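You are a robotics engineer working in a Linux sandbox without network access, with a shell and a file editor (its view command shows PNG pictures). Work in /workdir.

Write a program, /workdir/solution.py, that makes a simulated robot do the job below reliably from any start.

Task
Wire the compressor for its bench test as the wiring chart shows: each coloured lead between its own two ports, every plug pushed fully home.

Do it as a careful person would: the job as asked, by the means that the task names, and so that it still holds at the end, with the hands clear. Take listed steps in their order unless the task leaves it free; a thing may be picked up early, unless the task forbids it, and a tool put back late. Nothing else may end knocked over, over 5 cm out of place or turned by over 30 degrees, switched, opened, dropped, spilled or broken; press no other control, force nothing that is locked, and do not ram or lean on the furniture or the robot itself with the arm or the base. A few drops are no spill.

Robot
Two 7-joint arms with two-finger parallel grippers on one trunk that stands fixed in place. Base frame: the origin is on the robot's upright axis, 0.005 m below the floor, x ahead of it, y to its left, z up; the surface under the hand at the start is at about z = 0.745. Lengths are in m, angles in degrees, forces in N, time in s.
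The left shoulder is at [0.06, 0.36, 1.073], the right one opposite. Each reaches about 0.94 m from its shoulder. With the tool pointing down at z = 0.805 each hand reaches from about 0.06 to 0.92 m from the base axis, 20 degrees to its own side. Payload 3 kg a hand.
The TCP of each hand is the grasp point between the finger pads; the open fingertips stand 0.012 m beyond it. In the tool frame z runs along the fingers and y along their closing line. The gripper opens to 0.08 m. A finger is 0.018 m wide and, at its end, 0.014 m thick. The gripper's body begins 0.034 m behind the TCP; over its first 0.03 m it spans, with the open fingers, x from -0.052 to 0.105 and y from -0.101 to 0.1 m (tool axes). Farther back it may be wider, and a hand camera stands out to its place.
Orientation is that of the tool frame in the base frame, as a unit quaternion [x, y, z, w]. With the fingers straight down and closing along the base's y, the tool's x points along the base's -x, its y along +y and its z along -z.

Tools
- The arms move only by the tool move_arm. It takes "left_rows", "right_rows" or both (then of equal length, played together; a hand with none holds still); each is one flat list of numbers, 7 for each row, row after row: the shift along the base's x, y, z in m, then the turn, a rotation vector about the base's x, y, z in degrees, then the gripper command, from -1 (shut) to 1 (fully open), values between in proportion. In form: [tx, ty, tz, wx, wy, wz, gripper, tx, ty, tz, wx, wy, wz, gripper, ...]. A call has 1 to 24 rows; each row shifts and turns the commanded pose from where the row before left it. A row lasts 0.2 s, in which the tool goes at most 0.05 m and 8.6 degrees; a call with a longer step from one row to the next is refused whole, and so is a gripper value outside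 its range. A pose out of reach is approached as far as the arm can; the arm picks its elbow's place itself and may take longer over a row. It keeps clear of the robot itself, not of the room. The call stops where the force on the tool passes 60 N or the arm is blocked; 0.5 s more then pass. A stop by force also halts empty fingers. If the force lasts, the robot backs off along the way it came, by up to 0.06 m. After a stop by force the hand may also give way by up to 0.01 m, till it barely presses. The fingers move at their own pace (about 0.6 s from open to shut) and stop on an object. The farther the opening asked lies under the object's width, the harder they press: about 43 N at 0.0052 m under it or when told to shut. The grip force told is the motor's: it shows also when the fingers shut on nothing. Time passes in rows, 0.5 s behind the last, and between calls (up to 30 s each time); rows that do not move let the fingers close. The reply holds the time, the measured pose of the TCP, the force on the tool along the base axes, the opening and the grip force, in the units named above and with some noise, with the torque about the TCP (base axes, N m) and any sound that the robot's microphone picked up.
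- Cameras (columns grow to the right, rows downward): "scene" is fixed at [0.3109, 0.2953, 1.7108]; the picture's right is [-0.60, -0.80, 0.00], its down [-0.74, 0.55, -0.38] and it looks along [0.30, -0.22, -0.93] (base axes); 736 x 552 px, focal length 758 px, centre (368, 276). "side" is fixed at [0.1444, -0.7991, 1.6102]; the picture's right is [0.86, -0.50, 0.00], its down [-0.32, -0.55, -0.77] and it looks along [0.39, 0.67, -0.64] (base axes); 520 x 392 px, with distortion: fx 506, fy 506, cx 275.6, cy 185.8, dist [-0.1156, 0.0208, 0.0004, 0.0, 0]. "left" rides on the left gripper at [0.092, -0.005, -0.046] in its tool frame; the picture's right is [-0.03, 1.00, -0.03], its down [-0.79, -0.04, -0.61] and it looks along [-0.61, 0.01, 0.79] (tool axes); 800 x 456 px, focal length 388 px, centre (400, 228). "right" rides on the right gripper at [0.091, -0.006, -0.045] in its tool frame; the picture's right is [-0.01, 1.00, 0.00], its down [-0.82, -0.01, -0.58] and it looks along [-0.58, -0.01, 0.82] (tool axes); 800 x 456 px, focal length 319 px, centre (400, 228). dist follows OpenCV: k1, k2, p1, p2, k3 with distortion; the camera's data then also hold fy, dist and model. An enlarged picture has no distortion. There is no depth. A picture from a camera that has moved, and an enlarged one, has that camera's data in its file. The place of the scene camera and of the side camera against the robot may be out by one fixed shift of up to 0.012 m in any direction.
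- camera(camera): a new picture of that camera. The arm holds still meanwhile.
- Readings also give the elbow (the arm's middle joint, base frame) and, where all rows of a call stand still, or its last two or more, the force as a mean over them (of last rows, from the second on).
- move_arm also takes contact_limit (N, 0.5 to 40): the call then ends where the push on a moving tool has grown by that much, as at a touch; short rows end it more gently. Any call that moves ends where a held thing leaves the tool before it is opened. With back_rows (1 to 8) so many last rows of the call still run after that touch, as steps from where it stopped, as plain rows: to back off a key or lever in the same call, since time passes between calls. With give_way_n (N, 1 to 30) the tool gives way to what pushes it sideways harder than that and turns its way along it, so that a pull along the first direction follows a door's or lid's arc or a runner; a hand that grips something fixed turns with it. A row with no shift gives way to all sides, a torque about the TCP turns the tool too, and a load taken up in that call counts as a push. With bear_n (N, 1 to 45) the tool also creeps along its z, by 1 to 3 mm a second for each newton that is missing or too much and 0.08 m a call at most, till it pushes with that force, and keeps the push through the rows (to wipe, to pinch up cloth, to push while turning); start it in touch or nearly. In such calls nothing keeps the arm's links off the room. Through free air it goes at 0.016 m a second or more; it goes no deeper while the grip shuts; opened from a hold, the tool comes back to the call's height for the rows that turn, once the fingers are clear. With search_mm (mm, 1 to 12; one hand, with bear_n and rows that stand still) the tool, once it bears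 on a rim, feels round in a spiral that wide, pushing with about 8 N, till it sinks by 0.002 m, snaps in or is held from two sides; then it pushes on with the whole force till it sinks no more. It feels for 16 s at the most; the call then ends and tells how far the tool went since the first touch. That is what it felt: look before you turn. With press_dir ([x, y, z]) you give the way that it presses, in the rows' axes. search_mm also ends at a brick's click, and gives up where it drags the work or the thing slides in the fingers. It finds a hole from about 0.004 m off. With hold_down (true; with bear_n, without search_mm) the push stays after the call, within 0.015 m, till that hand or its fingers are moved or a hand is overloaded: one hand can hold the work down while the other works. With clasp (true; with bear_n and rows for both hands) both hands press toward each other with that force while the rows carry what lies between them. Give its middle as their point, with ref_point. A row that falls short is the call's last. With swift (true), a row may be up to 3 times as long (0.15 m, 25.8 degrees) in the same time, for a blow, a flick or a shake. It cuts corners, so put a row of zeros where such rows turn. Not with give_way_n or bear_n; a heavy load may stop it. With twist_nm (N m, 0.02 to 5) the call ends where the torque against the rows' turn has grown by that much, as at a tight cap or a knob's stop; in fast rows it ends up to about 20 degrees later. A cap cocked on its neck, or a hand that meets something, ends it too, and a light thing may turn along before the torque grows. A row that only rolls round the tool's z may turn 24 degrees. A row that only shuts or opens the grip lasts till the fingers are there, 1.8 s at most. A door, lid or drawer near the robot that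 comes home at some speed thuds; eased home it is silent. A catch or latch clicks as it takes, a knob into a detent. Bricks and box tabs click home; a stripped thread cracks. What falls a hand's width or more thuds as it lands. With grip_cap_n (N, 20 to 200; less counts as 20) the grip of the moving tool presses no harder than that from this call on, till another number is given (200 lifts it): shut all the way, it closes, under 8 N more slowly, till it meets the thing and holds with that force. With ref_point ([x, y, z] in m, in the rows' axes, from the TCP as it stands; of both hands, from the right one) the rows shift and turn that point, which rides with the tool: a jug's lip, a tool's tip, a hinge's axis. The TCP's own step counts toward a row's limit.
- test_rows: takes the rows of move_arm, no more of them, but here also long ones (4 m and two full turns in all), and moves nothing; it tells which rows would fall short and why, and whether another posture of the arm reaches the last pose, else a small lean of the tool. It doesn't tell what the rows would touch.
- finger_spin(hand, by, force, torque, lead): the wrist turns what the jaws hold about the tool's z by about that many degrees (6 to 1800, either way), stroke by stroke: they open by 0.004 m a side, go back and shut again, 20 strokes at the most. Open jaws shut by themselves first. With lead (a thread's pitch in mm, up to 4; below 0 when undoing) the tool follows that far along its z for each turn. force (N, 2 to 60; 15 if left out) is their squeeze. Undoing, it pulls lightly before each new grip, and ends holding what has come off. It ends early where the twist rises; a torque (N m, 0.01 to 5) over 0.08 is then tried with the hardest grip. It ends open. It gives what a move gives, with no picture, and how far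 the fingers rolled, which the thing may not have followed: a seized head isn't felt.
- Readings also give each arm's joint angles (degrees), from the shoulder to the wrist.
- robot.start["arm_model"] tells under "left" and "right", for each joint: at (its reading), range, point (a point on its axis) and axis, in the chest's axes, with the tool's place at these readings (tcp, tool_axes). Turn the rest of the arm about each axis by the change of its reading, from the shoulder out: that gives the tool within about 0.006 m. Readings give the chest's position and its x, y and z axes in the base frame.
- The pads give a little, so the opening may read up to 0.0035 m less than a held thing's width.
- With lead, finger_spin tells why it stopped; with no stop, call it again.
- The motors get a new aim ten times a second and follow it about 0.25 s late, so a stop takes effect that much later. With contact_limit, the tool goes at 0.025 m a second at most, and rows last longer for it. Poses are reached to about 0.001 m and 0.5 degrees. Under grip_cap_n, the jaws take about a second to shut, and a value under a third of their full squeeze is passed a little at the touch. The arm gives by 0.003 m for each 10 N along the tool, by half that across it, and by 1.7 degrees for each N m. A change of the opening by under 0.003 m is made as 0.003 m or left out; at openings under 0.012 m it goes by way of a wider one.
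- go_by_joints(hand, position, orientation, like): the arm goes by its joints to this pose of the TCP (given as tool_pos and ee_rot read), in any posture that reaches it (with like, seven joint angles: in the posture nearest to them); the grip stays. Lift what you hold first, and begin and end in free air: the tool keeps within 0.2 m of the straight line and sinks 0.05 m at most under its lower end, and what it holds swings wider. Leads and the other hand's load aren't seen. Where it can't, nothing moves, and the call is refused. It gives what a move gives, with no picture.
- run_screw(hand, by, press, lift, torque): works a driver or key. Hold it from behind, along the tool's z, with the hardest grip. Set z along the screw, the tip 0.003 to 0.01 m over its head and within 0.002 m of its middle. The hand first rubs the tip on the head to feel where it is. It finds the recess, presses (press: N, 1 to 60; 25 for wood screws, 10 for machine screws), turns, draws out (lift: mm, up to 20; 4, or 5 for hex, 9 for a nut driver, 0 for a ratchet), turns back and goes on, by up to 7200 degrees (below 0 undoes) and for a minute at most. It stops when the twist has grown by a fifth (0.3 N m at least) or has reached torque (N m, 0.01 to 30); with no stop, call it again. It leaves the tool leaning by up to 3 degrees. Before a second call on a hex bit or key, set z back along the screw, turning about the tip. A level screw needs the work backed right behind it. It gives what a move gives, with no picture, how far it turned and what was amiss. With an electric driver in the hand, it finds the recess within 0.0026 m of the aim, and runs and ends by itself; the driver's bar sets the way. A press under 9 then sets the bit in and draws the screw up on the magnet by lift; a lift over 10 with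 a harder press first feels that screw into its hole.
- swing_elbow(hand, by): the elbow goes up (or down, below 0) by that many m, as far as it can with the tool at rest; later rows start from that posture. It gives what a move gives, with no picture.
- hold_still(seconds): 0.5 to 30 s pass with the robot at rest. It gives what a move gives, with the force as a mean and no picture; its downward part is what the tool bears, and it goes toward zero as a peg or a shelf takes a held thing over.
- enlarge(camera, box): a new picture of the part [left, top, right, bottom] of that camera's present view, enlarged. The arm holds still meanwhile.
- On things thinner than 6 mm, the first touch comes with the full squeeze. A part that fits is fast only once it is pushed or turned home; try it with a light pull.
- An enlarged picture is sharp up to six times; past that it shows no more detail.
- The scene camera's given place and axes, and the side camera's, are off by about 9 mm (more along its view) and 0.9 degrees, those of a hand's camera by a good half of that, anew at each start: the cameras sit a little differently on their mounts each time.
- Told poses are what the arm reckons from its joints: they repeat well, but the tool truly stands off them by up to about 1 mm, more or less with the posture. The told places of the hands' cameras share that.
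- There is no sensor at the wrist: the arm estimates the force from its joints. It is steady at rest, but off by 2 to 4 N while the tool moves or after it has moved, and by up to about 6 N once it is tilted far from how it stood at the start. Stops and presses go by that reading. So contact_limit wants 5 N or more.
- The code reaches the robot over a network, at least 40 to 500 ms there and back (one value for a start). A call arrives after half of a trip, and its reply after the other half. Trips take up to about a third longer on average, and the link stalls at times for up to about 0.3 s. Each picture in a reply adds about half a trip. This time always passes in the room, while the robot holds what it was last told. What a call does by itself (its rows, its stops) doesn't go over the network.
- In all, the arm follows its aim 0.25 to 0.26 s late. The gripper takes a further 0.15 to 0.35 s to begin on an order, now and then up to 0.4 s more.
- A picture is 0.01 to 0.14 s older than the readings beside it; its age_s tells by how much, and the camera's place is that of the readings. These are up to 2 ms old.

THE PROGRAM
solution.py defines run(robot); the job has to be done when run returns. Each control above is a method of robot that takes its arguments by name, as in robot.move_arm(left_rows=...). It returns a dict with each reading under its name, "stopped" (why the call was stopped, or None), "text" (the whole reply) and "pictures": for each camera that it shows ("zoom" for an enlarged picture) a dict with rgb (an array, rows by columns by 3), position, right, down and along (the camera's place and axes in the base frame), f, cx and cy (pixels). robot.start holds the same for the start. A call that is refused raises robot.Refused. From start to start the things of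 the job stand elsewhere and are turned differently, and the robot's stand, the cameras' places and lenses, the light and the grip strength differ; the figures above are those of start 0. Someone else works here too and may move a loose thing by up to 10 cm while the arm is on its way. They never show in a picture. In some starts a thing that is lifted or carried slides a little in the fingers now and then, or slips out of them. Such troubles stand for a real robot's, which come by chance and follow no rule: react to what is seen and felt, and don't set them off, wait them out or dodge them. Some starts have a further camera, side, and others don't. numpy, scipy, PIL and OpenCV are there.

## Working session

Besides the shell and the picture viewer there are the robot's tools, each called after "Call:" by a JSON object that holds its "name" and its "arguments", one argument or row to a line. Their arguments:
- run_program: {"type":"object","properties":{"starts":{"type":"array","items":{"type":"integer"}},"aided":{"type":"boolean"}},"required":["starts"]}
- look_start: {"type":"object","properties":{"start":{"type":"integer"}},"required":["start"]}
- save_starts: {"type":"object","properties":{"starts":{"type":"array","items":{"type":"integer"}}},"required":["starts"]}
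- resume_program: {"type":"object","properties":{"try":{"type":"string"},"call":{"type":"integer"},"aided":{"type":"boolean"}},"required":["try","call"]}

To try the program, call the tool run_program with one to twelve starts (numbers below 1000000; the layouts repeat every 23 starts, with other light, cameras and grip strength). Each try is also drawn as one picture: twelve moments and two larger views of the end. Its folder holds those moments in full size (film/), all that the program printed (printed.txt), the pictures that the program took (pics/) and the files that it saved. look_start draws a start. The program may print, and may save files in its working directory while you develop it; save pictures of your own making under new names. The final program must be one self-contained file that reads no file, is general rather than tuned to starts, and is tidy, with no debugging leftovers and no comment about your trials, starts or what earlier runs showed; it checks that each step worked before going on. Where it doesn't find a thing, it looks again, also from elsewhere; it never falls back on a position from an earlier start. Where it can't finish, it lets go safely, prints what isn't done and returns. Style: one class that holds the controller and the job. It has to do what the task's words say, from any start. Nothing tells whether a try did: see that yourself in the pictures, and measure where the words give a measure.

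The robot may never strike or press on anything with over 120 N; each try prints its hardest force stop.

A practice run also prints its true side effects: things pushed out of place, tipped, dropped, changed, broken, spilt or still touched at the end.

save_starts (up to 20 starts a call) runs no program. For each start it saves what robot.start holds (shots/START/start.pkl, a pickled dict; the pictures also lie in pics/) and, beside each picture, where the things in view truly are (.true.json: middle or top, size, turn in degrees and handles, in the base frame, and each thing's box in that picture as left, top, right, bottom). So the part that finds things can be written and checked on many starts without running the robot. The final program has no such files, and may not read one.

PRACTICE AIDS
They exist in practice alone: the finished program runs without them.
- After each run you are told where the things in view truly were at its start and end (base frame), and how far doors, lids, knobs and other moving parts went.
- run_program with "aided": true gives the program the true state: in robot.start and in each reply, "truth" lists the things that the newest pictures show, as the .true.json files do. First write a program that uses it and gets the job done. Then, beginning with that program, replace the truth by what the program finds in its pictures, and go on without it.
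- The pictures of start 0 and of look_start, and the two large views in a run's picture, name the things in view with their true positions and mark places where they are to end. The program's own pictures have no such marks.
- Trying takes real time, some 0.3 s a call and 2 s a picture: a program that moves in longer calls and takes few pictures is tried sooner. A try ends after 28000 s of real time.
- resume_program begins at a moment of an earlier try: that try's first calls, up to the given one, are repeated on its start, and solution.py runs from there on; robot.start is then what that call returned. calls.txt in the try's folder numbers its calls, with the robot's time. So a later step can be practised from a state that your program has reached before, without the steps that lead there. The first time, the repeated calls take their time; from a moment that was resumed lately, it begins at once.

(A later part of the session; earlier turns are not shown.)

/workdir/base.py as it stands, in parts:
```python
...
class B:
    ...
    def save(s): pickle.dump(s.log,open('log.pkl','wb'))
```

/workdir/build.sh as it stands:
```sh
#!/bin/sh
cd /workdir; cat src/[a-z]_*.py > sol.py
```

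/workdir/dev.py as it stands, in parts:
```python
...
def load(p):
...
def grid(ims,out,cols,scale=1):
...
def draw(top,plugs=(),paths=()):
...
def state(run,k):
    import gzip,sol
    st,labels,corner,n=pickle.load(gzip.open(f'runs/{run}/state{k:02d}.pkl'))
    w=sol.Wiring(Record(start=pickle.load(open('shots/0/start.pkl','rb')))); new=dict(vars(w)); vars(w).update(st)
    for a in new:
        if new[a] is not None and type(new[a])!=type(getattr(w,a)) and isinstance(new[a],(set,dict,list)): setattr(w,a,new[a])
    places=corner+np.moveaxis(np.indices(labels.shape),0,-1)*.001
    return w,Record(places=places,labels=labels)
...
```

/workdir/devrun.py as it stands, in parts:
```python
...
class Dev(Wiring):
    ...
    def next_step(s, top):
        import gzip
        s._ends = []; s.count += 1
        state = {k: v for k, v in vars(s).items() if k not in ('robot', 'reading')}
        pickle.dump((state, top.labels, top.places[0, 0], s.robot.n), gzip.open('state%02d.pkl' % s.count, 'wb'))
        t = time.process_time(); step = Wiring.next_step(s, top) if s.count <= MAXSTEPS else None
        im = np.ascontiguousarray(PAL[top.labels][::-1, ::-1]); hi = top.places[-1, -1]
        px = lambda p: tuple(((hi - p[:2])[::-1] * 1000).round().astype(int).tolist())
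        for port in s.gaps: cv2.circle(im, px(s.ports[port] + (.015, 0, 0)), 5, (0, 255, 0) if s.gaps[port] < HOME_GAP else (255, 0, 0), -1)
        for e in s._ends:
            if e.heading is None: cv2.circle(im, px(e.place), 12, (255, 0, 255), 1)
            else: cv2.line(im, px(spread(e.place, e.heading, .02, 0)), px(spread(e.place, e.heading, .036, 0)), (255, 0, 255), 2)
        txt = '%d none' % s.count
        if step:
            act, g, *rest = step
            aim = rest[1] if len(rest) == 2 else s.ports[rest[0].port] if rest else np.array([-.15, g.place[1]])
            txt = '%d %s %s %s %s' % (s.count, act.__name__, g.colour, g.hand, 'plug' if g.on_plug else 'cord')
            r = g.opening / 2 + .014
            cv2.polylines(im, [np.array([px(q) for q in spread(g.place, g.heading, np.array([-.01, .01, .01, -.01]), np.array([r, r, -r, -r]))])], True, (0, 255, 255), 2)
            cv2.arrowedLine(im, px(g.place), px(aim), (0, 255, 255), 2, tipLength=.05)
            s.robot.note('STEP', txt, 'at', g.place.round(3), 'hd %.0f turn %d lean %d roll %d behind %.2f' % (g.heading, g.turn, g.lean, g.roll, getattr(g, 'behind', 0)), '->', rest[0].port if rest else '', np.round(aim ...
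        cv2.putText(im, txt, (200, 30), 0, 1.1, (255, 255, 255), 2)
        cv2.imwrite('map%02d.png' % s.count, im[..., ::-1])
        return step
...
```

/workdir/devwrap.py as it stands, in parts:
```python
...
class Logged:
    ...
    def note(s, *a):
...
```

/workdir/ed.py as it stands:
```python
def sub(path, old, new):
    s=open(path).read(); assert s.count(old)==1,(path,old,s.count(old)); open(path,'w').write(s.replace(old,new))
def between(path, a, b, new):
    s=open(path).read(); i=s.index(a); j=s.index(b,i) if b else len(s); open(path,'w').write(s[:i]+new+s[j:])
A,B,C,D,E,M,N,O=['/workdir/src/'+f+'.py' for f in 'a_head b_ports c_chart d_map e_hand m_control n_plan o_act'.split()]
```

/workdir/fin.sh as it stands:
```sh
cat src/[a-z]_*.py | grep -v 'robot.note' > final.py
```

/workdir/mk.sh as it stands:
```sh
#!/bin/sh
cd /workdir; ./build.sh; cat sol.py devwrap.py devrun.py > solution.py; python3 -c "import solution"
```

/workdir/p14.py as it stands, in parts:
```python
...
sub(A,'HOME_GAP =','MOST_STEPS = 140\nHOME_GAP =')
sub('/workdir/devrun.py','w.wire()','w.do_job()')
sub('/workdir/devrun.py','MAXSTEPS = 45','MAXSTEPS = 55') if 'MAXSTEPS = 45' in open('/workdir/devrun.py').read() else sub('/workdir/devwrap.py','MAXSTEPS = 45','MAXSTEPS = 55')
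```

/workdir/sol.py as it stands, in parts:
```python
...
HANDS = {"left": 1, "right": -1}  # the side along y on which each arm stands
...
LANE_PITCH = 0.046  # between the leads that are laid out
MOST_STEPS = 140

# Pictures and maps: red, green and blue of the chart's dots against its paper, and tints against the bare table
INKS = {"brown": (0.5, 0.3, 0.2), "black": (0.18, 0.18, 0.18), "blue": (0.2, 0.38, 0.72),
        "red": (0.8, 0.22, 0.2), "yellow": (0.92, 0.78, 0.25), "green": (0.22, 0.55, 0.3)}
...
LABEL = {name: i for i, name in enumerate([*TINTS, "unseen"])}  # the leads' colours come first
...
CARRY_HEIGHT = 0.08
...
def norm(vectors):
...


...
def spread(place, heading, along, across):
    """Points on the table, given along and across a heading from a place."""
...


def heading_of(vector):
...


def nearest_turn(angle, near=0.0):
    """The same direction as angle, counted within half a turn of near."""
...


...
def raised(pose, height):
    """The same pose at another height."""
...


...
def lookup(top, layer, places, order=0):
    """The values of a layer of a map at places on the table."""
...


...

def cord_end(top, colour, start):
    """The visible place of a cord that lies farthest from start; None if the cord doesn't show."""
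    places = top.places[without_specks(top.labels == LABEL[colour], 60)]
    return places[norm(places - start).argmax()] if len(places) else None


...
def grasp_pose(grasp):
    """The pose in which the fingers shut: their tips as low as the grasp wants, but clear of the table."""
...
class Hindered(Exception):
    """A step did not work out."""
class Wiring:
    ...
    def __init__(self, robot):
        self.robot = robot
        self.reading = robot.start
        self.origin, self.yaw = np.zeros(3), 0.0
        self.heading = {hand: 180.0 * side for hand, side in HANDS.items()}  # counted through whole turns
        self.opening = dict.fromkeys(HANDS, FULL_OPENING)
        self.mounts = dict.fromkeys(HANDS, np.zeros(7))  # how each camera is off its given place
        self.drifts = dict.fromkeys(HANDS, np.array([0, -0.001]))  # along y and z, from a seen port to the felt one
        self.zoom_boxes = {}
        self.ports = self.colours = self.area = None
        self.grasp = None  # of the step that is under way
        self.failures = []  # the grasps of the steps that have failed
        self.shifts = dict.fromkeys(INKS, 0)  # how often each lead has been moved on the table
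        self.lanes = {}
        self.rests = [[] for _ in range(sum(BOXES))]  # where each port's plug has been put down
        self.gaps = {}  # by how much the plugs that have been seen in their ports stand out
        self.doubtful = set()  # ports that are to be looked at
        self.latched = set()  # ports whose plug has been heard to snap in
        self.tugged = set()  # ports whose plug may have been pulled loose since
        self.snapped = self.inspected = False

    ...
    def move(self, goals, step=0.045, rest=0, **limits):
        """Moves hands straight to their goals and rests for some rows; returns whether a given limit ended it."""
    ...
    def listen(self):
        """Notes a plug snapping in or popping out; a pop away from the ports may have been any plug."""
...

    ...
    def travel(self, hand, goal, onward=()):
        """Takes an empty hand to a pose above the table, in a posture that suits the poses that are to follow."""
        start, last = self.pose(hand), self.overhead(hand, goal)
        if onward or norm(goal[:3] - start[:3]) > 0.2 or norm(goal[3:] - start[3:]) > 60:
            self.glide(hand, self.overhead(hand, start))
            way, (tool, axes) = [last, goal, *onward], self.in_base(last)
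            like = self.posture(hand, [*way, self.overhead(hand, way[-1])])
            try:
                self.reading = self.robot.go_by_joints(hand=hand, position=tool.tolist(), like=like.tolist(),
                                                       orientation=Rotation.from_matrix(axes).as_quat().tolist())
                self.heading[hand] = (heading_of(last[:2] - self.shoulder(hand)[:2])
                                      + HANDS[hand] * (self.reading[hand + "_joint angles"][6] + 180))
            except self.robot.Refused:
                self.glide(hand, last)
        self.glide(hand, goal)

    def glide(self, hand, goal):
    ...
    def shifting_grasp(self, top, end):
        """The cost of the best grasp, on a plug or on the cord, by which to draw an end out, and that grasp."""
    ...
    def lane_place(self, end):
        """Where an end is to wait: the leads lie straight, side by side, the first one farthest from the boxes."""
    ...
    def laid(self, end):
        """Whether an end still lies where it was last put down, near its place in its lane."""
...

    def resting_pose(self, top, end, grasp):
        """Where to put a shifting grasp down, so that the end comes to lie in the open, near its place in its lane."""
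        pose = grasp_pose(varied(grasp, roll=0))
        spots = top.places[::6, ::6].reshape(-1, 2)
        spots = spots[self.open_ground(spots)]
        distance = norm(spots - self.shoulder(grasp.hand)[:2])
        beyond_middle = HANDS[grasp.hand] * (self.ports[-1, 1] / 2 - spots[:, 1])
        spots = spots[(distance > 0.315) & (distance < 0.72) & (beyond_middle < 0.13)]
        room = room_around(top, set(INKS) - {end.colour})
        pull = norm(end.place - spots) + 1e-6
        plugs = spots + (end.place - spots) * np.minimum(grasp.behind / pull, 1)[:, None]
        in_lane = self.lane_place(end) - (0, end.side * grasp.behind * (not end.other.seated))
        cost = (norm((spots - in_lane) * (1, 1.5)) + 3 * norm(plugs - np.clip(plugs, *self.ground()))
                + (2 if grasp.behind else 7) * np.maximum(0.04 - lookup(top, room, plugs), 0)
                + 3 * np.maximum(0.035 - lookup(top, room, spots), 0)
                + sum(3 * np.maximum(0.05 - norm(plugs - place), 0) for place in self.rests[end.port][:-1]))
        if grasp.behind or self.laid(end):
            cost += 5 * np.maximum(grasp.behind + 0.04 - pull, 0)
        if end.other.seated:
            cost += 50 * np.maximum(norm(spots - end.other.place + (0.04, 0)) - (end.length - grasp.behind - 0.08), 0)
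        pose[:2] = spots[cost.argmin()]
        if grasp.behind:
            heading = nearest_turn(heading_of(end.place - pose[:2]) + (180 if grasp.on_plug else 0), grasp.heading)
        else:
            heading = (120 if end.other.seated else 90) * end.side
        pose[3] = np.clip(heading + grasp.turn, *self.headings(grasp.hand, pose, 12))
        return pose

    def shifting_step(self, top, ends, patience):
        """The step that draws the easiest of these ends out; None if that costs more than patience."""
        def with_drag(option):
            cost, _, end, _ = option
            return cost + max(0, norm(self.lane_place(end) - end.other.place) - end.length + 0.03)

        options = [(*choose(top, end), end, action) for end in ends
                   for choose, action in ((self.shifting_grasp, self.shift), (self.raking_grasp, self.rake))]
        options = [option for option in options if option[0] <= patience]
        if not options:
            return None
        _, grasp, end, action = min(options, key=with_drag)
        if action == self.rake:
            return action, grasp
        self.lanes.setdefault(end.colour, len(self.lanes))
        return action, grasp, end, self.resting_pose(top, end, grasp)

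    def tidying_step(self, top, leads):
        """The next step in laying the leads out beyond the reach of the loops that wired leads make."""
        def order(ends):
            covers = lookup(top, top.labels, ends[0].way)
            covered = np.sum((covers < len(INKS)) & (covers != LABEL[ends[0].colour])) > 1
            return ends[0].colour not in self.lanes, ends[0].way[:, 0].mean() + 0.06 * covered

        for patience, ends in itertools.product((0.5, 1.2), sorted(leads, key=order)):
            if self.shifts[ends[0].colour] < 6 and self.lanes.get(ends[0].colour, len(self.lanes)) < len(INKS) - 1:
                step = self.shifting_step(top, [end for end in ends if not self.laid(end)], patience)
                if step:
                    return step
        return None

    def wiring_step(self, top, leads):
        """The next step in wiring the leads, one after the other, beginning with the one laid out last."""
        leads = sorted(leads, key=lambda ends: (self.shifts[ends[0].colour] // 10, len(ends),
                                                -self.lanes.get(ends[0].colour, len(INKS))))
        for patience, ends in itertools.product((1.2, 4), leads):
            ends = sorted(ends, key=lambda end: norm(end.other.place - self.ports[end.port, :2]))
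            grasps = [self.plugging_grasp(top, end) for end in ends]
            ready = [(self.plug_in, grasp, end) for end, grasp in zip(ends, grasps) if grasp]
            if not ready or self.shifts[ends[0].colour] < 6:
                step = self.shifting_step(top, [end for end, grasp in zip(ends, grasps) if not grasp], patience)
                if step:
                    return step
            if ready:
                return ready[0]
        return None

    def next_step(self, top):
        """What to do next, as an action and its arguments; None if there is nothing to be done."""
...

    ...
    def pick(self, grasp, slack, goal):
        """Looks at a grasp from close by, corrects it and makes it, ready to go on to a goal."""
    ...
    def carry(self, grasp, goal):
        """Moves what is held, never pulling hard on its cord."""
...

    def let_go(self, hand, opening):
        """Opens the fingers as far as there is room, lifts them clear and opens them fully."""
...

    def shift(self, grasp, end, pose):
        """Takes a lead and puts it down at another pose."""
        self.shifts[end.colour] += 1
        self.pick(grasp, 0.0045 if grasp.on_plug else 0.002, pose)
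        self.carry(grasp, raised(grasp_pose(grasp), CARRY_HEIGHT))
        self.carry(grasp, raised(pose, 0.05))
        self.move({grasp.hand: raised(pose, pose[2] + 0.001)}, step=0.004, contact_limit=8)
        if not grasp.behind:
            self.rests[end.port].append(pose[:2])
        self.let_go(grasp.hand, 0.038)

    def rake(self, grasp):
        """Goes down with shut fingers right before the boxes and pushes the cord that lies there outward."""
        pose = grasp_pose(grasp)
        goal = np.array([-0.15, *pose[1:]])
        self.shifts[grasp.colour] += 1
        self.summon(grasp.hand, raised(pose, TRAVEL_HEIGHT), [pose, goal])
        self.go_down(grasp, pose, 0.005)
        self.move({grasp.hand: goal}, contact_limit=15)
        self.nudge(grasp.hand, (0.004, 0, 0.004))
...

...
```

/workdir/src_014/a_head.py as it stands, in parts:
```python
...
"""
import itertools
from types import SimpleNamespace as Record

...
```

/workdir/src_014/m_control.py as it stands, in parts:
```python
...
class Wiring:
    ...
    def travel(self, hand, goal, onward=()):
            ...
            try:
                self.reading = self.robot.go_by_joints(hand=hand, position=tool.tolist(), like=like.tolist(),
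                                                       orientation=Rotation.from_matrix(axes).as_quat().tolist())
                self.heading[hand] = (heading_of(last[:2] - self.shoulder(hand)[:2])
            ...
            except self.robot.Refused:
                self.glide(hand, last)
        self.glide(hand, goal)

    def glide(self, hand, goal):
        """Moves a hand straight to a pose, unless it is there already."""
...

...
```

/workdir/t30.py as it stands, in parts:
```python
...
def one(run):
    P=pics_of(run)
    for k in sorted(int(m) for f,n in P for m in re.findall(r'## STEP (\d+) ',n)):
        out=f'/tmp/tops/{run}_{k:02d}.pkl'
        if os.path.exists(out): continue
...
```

View /workdir/v/b.png

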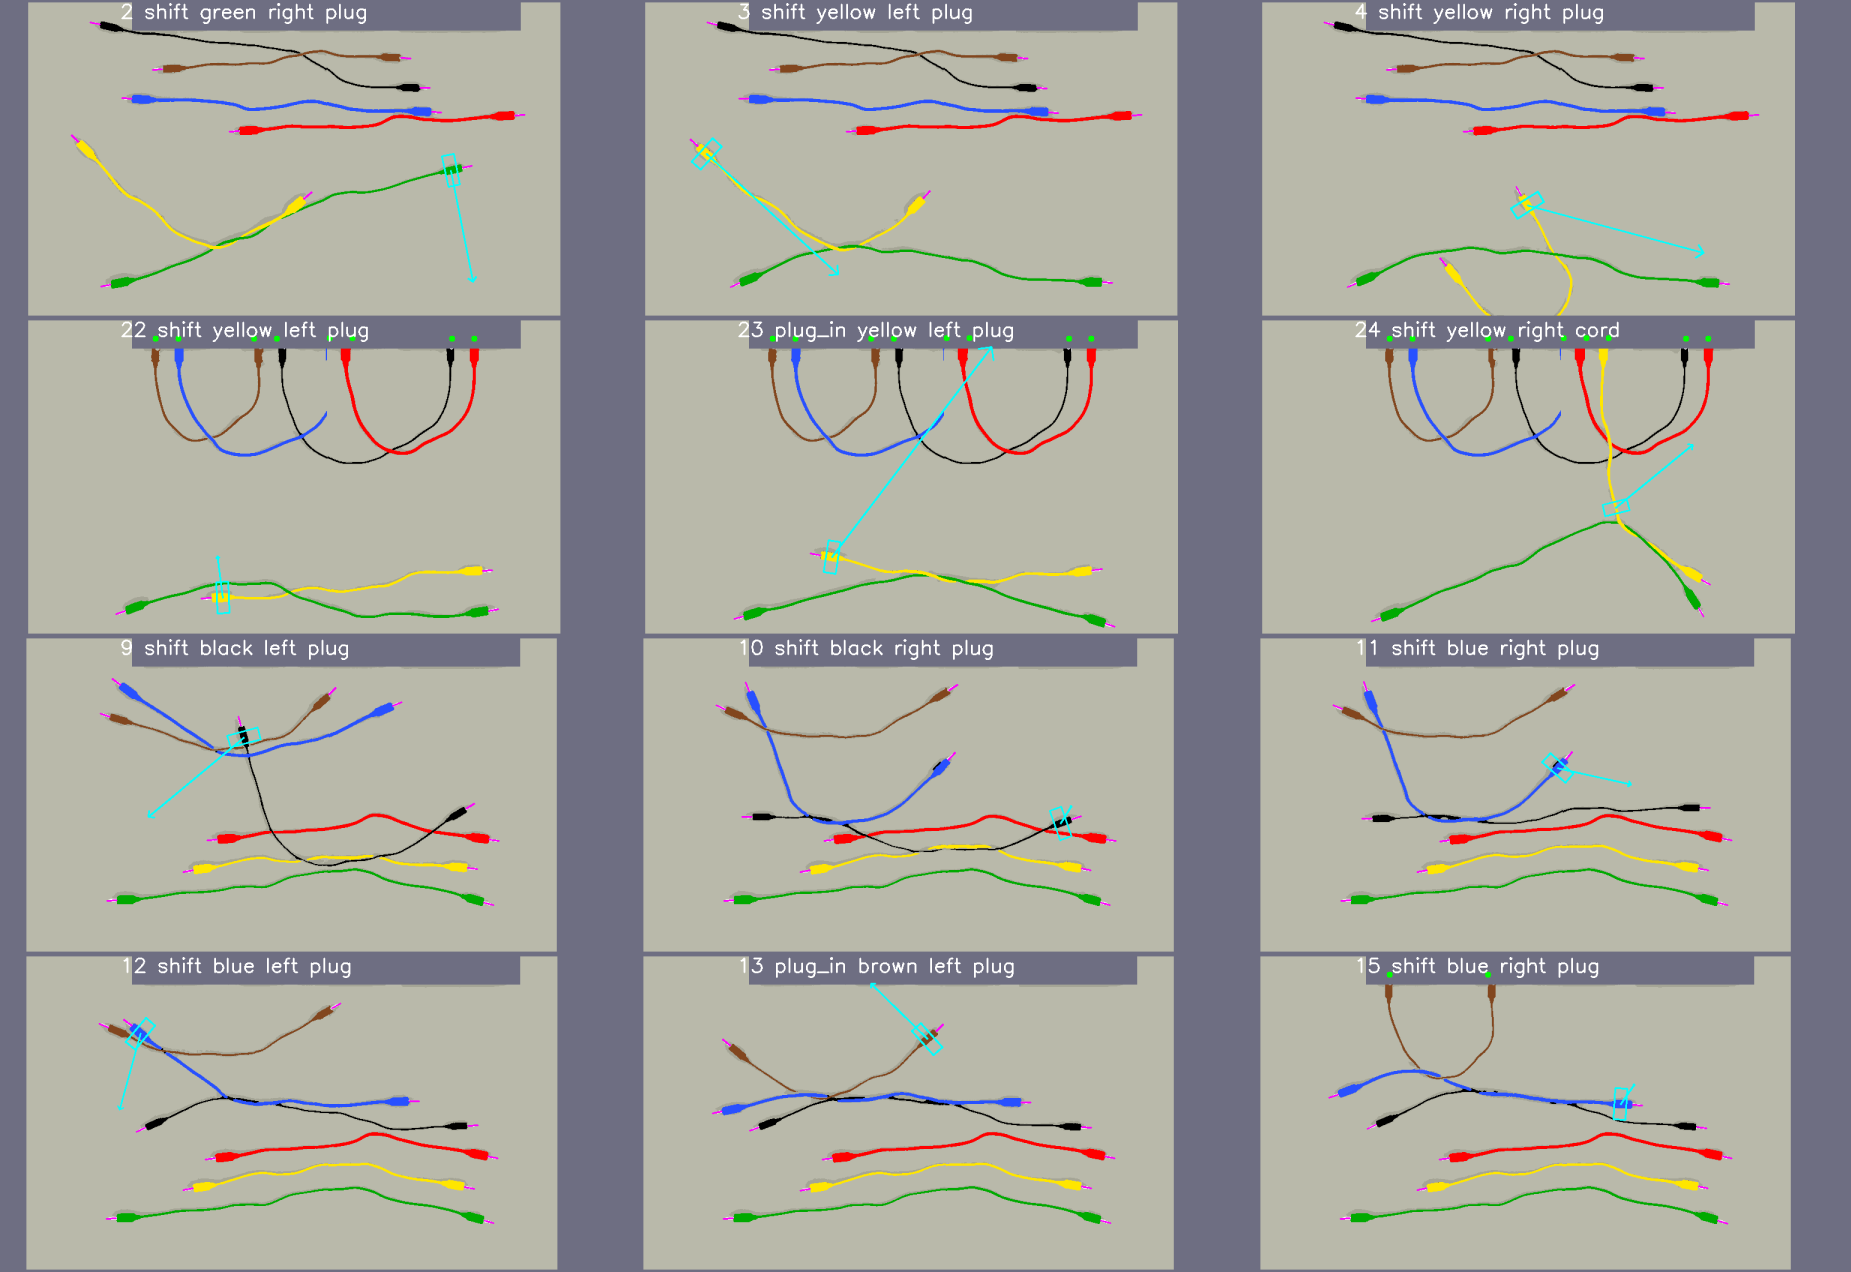

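```bash
cd /workdir && python3 - <<'E'
from ed import *
sub(A,'MOST_STEPS = 140\n','MOST_STEPS = 140\nMOST_UNTWISTS = 8\n')
sub(D,'def cord_end(top','''def crossings(top, way, other):
    """Where a cord crosses another one, in order: the step on its way, that on the other's, and whether it is on top.

    Two in a row with the same cord on top hold nothing together and are left out.
    """
    nearest = norm(way[:, None] - other).argmin(axis=1)
    gap, along = way - other[nearest], (other[nearest] - other[nearest - 1]) / 0.002
    aside = along[:, 0] * gap[:, 1] - along[:, 1] * gap[:, 0]
    apart = np.flatnonzero((np.abs(aside) > 0.0015) & (nearest > 0) & (nearest < len(other) - 1))
    own, foreign = (np.column_stack([lookup(top, top.tints[..., i], cord, 1) for i in range(3)])
                    for cord in (way, other))
    found = []
    for before, after in zip(apart, apart[1:]):
        if aside[before] * aside[after] < 0 and norm(gap[before]) < 0.005:
            i = before + np.abs(aside[before:after + 1]).argmin()
            seen = np.average((own + foreign[nearest])[before:after + 1] / 2, axis=0,
                              weights=np.exp(-(aside[before:after + 1] / 0.001) ** 2))
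            on_top = norm(seen - np.median(own, axis=0)) < norm(seen - np.median(foreign, axis=0))
            if found and found[-1].on_top == on_top:
                found.pop()
            else:
                found.append(Record(own=i, other=nearest[i], on_top=on_top))
    return found


def cord_end(top''')
sub(M,'''        self.lanes = {}
''','''        self.untwists = 0
        self.lanes = {}
''')
sub(M,'''                                      + HANDS[hand] * (self.reading[hand + "_joint angles"][6] + 180))
''','''                                      + HANDS[hand] * (self.reading[hand + "_joint angles"][6] + 180))
                self.listen()
                if self.reading["stopped"]:
                    raise Hindered(self.reading["stopped"])
''')
sub(N,'''    def resting_pose(self, top, end, grasp):
        """Where to put a shifting grasp down, so that the end comes to lie in the open, near its place in its lane."""''',
'''    def resting_pose(self, top, end, grasp, aim):
        """Where to put a shifting grasp down, so that the end comes to lie in the open, near an aim."""''')
sub(N,'''        in_lane = self.lane_place(end) - (0, end.side * grasp.behind * (not end.other.seated))
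        cost = (norm((spots - in_lane)''','''        aim = aim - (0, end.side * grasp.behind * (not end.other.seated))
        cost = (norm((spots - aim)''')
sub(N,'self.resting_pose(top, end, grasp)\n','self.resting_pose(top, end, grasp, self.lane_place(end))\n')
between(N,'    def tidying_step','    def wiring_step','''    def untwisting_step(self, top, ends, leads):
        """The step that lifts a plug across a lead that is twisted with this one, so that one crossing comes undone."""
        pairs = [(end, other) for end in ends for lead in leads if lead is not ends for other in lead]
        best = 1.2, None
        for end, other in pairs + [pair[::-1] for pair in pairs]:
            found = crossings(top, end.way, other.way)
            if len(found) < 2 or not found[0].on_top or found[0].other > found[1].other:
                continue
            cost, grasp = self.shifting_grasp(top, end)
            if grasp is None or grasp.behind:
                continue
            pivot = end.way[found[1].own]
            tail = other.way[max(0, found[1].other - found[1].own)] - pivot
            side = np.sign(nearest_turn(heading_of(tail) - heading_of(end.place - pivot)))
            swing = side * min(np.degrees(0.05 / norm(tail)), 23)
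            aim = spread(pivot, heading_of(tail) + swing, 0.002 * found[1].own + 0.01, 0)
            pose = self.resting_pose(top, end, grasp, aim)
            cost += norm(pose[:2] - end.place) + 3 * norm(pose[:2] - aim)
            if nearest_turn(heading_of(pose[:2] - pivot) - heading_of(tail)) / swing > 0.5 and cost < best[0]:
                best = cost, (self.untwist, grasp, pose)
        return best[1]

    def tidying_step(self, top, leads):
        """The next step in laying the leads out beyond the reach of the loops that wired leads make."""
        def order(ends):
            covers = lookup(top, top.labels, ends[0].way)
            covered = np.sum((covers < len(INKS)) & (covers != LABEL[ends[0].colour])) > 1
            return ends[0].colour not in self.lanes, ends[0].way[:, 0].mean() + 0.06 * covered

        def lies_across(upper, lower):
            return [crossing.on_top for crossing in crossings(top, upper[0].way, lower[0].way)] == [True]

        waiting = [ends for ends in leads if ends[0].colour not in self.lanes]
        for patience, ends in itertools.product((0.5, 1.2), sorted(leads, key=order)):
            step = None
            if ends[0].colour not in self.lanes:
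                # The uppermost lead of a pile goes first, lest a lower one hook it.
                for _ in waiting:
                    ends = next((upper for upper in waiting if lies_across(upper, ends)), ends)
                if self.untwists < MOST_UNTWISTS:
                    step = self.untwisting_step(top, ends, waiting)
            if self.shifts[ends[0].colour] < 6 and self.lanes.get(ends[0].colour, len(self.lanes)) < len(INKS) - 1:
                step = step or self.shifting_step(top, [end for end in ends if not self.laid(end)], patience)
            if step:
                return step
        return None

''')
between(O,'    def shift(self','    def rake','''    def transfer(self, grasp, pose):
        """Takes a lead and puts it down at another pose."""
        self.pick(grasp, 0.0045 if grasp.on_plug else 0.002, pose)
        self.carry(grasp, raised(grasp_pose(grasp), CARRY_HEIGHT))
        self.carry(grasp, raised(pose, 0.05))
        self.move({grasp.hand: raised(pose, pose[2] + 0.001)}, step=0.004, contact_limit=8)
        self.let_go(grasp.hand, 0.038)

    def shift(self, grasp, end, pose):
        self.shifts[end.colour] += 1
        self.transfer(grasp, pose)
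        if not grasp.behind:
            self.rests[end.port].append(pose[:2])

    def untwist(self, grasp, pose):
        self.untwists += 1
        self.transfer(grasp, pose)

''')
sub('devwrap.py','''            act, g, *rest = step
''','''            act, g, *rest = step
            if act == s.untwist: rest = [Record(port=-1), rest[0]]
''')
sub('devwrap.py','''        t = time.process_time(); step''','''        np.save('tints%02d.npy' % s.count, (top.tints * 60).clip(-127, 127).astype('i1')) if not s.gaps else None
        t = time.process_time(); step''')
sub('devwrap.py','''        txt = '%d none' % s.count
''','''        txt = '%d none' % s.count
        ways = {e.colour: e.way[::e.side] for e in s._ends}
        cr = {a[:3] + '/' + b[:3]: ''.join('UO'[int(c.on_top)] for c in crossings(top, ways[a], ways[b])) for a, b in itertools.combinations(ways, 2)}
        s.robot.note('cross', s.count, *[k + '=' + v for k, v in cr.items() if v])
''')
E
./build.sh; grep -h "go_by_joints.*'stopped'" runs/01[234]*/calls.log | wc -l; cat > t32.py <<'E'
from dev import *
from sol import *
import sys,time
ims=[]
for a in sys.argv[1:]:
    run,ks=a.split(':')
    for k in map(int,ks.split(',')):
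        w,top=state(run,k); top.tints=pickle.load(open(f'/tmp/tops/{run}_{k:02d}.pkl','rb'))[0].astype('f') if run<'015' else np.load(f'runs/{run}/tints{k:02d}.npy')/60
        t=time.time(); act,g,*rest=w.next_step(top); im=draw(top); hi=top.places[-1,-1]
        px=lambda p:tuple(((hi-p[:2])[::-1]*1000).round().astype(int).tolist())
        aim=rest[-1] if rest and isinstance(rest[-1],np.ndarray) else g.place
        cv2.arrowedLine(im,px(g.place),px(aim),(0,255,255),2,tipLength=.05)
        cv2.putText(im,f'{run[9:]}:{k} {act.__name__} {g.colour} {time.time()-t:.1f}s',(200,30),0,1.1,(255,255,255),2); ims.append(im[:470,40:980])
grid(ims,'v/a.png',3,.62)
E
python3 t32.py 014_start73:7 014_start77:3 014_start75:1,2 014_start70:5 011_start36:5,6 014_start74:7,8
```

```text
2Traceback (most recent call last):
  File "<stdin>", line 114, in <module>
  File "/workdir/ed.py", line 2, in sub
    s=open(path).read(); assert s.count(old)==1,(path,old,s.count(old)); open(path,'w').write(s.replace(old,new))
                                ^^^^^^^^^^^^^^^
AssertionError: ('devwrap.py', '            act, g, *rest = step\n', 0)
Traceback (most recent call last):
  File "/workdir/t32.py", line 9, in <module>
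    t=time.time(); act,g,*rest=w.next_step(top); im=draw(top); hi=top.places[-1,-1]
                               ~~~~~~~~~~~^^^^^
  File "/workdir/sol.py", line 1058, in next_step
    return (None if self.gaps else self.tidying_step(top, leads)) or self.wiring_step(top, leads)
                                   ~~~~~~~~~~~~~~~~~^^^^^^^^^^^^
  File "/workdir/sol.py", line 1033, in tidying_step
    step = step or self.shifting_step(top, [end for end in ends if not self.laid(end)], patience)
                                                                       ~~~~~~~~~^^^^^
TypeError: 'set' object is not callable
```

View /workdir/v/a.png

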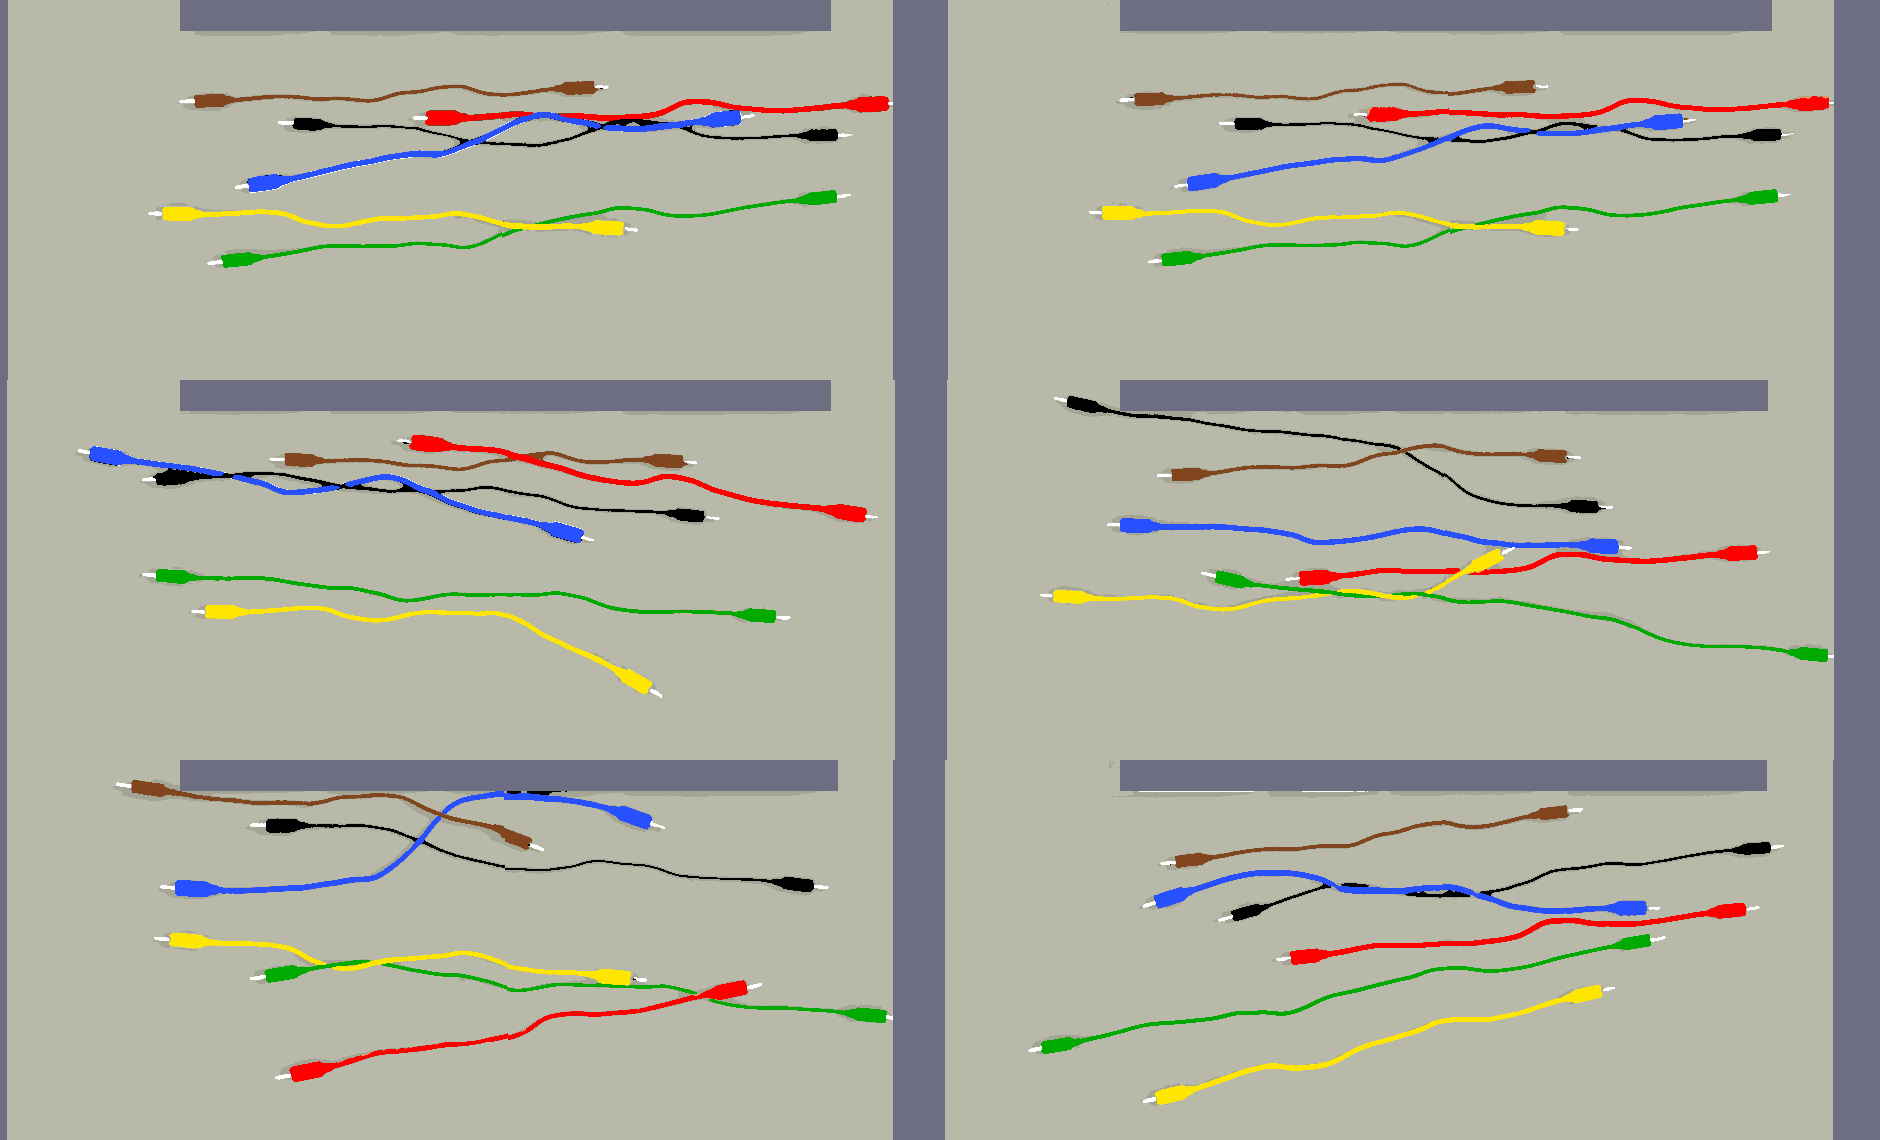

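```bash
cd /workdir && python3 - <<'E'
from ed import *
sub('devrun.py','''            act, g, *rest = step
''','''            act, g, *rest = step
            if act == s.untwist: rest = [Record(port=-1), rest[0]]
''')
sub('devrun.py','''        t = time.process_time(); step''','''        np.save('tints%02d.npy' % s.count, (top.tints * 60).clip(-127, 127).astype('i1')) if not s.gaps else None
        t = time.process_time(); step''')
sub('devrun.py','''        txt = '%d none' % s.count
''','''        txt = '%d none' % s.count
        ways = {e.colour: e.way[::e.side] for e in s._ends}
        cr = {a[:3] + '/' + b[:3]: ''.join('UO'[int(c.on_top)] for c in crossings(top, ways[a], ways[b])) for a, b in itertools.combinations(ways, 2)}
        s.robot.note('cross', s.count, *[k + '=' + v for k, v in cr.items() if v])
''')
sub('dev.py','vars(w).update(st)','st.pop("laid",0); vars(w).update(st)')
E
grep "go_by_joints.*'stopped'" runs/01[234]*/calls.log | cut -c1-220; python3 t32.py 014_start73:7 014_start77:3 014_start75:1 014_start70:5 011_start36:5 011_start24:5 014_start74:7,8 012_start50:7 && cp v/a.png v/c.png
```

```text
runs/012_start50/calls.log:254 449.6 go_by_joints   l n0 p[0.5092, 0.4063, 1.0391] F[0.9, -1.7, 0.7] w0.0799 q[25, -20, -28, 144, -23, 47, -96] el0.41 {'stopped': 'stopped (left hand): the arm was blocked (forearm on som
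runs/014_start77/calls.log:1078 1817.3 go_by_joints   r n0 p[0.602, -0.1852, 0.9925] F[-0.7, 0.4, 1.9] w0.0799 q[40, 5, -22, 127, 0, 38, -140] el-0.32 {'stopped': 'stopped (right hand): the force on the tool passed its l
```

View /workdir/v/c.png

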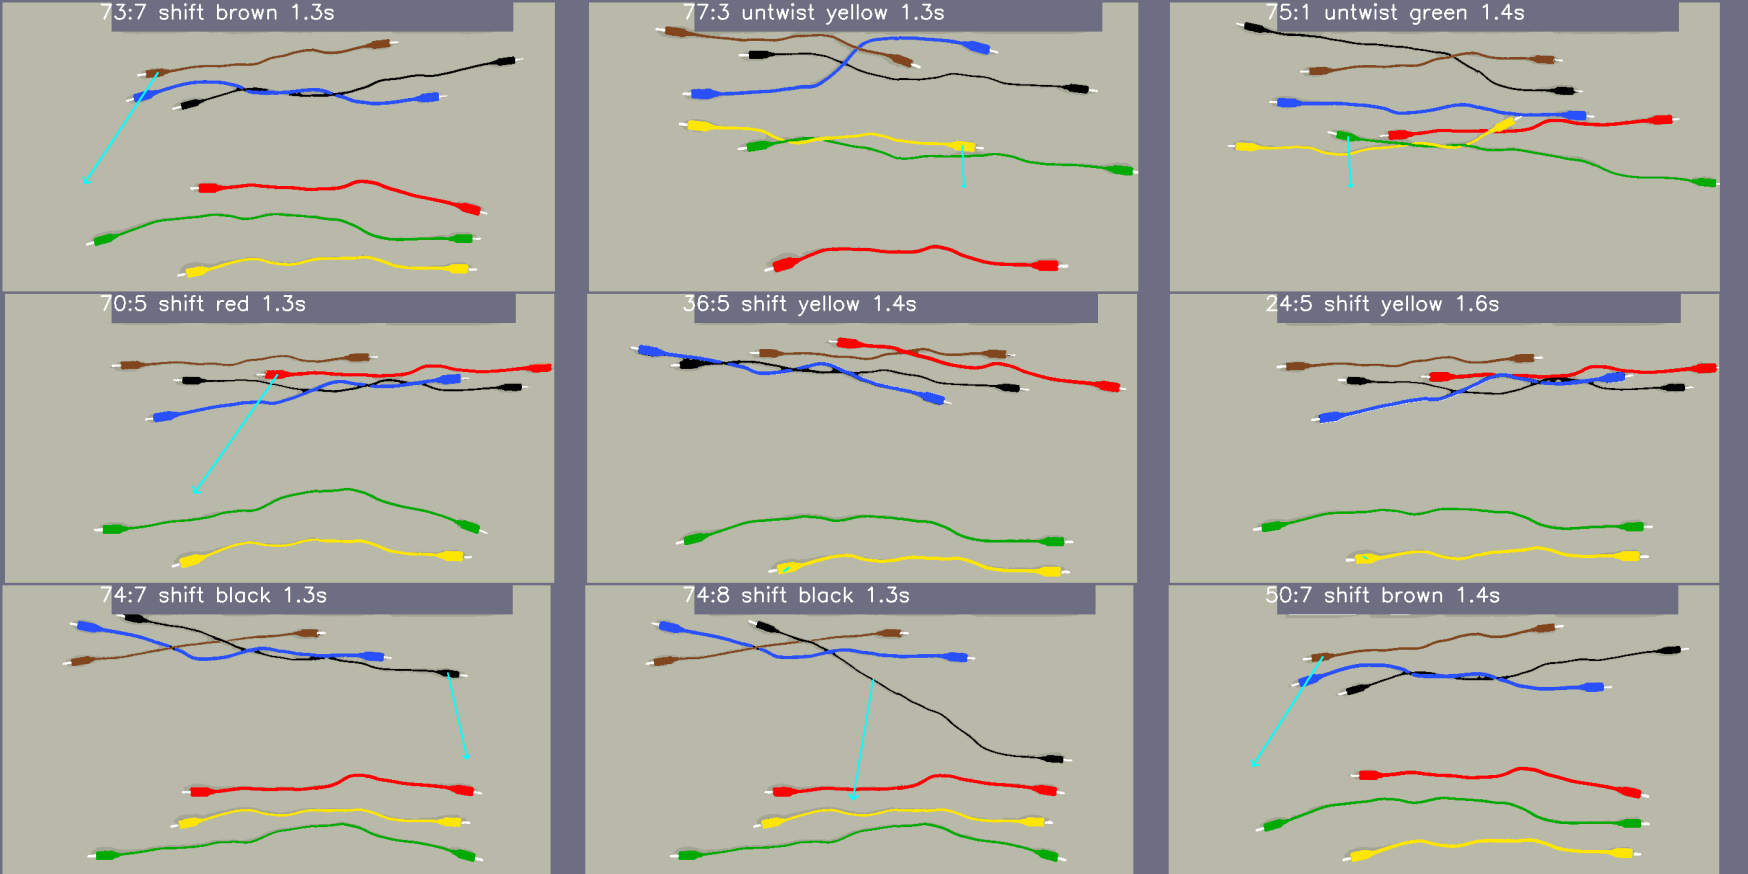

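```bash
cd /workdir && python3 - <<'E'
from ed import *
between(N,'        def order(ends):','        def lies_across','')
sub(N,'''        waiting = [ends for ends in leads if ends[0].colour not in self.lanes]
        for patience, ends in itertools.product((0.5, 1.2), sorted(leads, key=order)):''','''        leads = sorted(leads, key=lambda ends: (ends[0].colour not in self.lanes, ends[0].way[:, 0].mean()))
        waiting = [ends for ends in leads if ends[0].colour not in self.lanes]
        for patience, ends in itertools.product((0.5, 1.2), leads):''')
sub(M,'''                if self.reading["stopped"]:
                    raise Hindered(self.reading["stopped"])
            except self.robot.Refused:
                self.glide(hand, last)
''','''            self.glide(hand, last)
''')
sub(M,'''            try:
                self.reading = self.robot.go_by_joints''','''            with contextlib.suppress(self.robot.Refused):
                self.reading = self.robot.go_by_joints''')
sub(A,'import itertools\n','import contextlib\nimport itertools\n')
E
./build.sh; grep -h "go_by_joints.*'stopped'" runs/012_start50/calls.log | cut -c100-330; python3 t32.py 014_start73:7 014_start70:5 012_start50:7 012_start52:1 012_start54:3 014_start69:7 && cp v/a.png v/c.png
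```

```text
44, -23, 47, -96] el0.41 {'stopped': 'stopped (left hand): the arm was blocked (forearm on something outside); the commanded pose is now the measured one', 'stops so far': 1, 'stopped (left hand)': 'the arm was blocked (forearm on 
```

View /workdir/v/c.png

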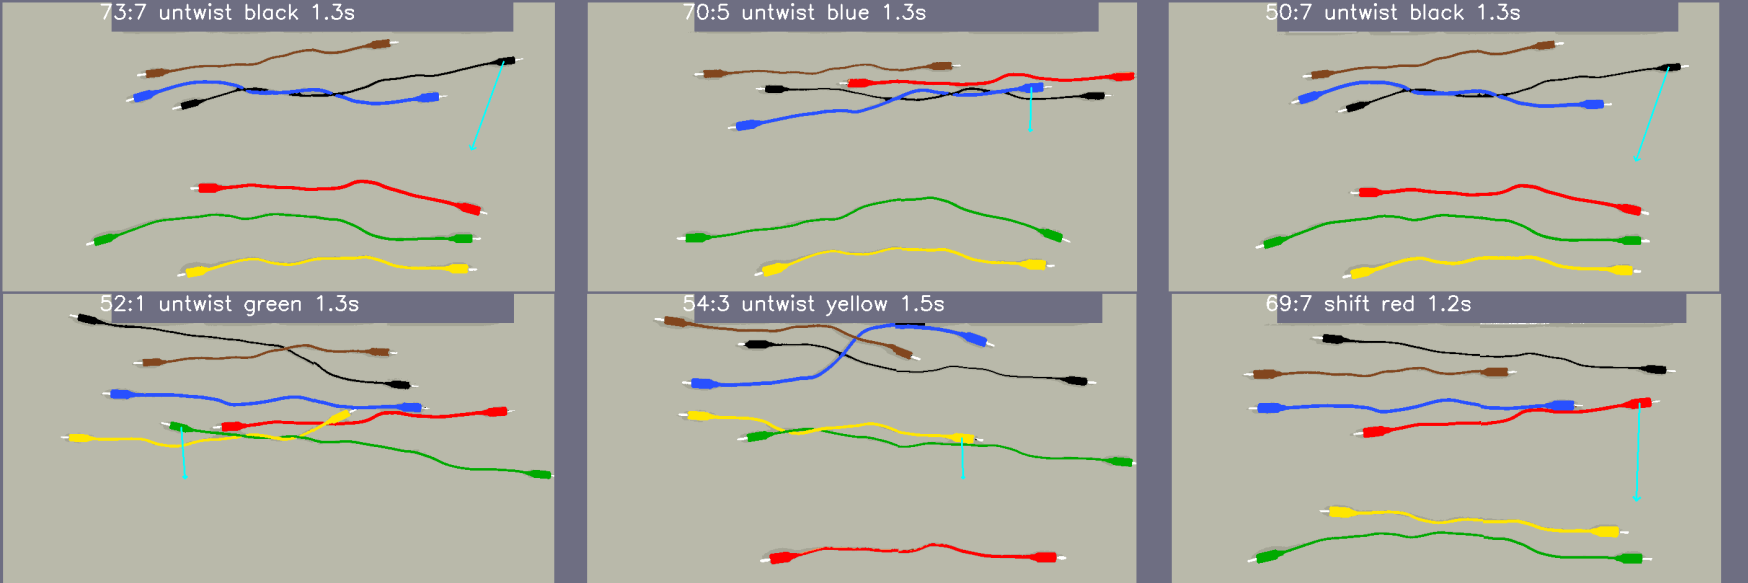

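```bash
cd /workdir && ./build.sh && ./mk.sh && sh fin.sh && awk 'length>120{print FNR": "$0}' final.py; for s in 1 4; do python3 smoke.py $s 2>&1| tail -1; done; python3 smoke.py 2 w 2>&1 | tail -1; grep -n "Dev\|solution\|import" smoke.py | head
```

```text
Not done: no plug is home in ports 1, 2, 4, 5, 6, 7, 8, 9, 10, 11, 12, counted from the left.
Not done: no plug is home in ports 1, 4, 5, 6, 7, 8, 9, 10, 11, 12, counted from the left.
Not done: no plug is home in ports 7, 11, counted from the left.
2:import os,sys,random
4:from dev import *
5:import solution as S
6:from solution import *
```

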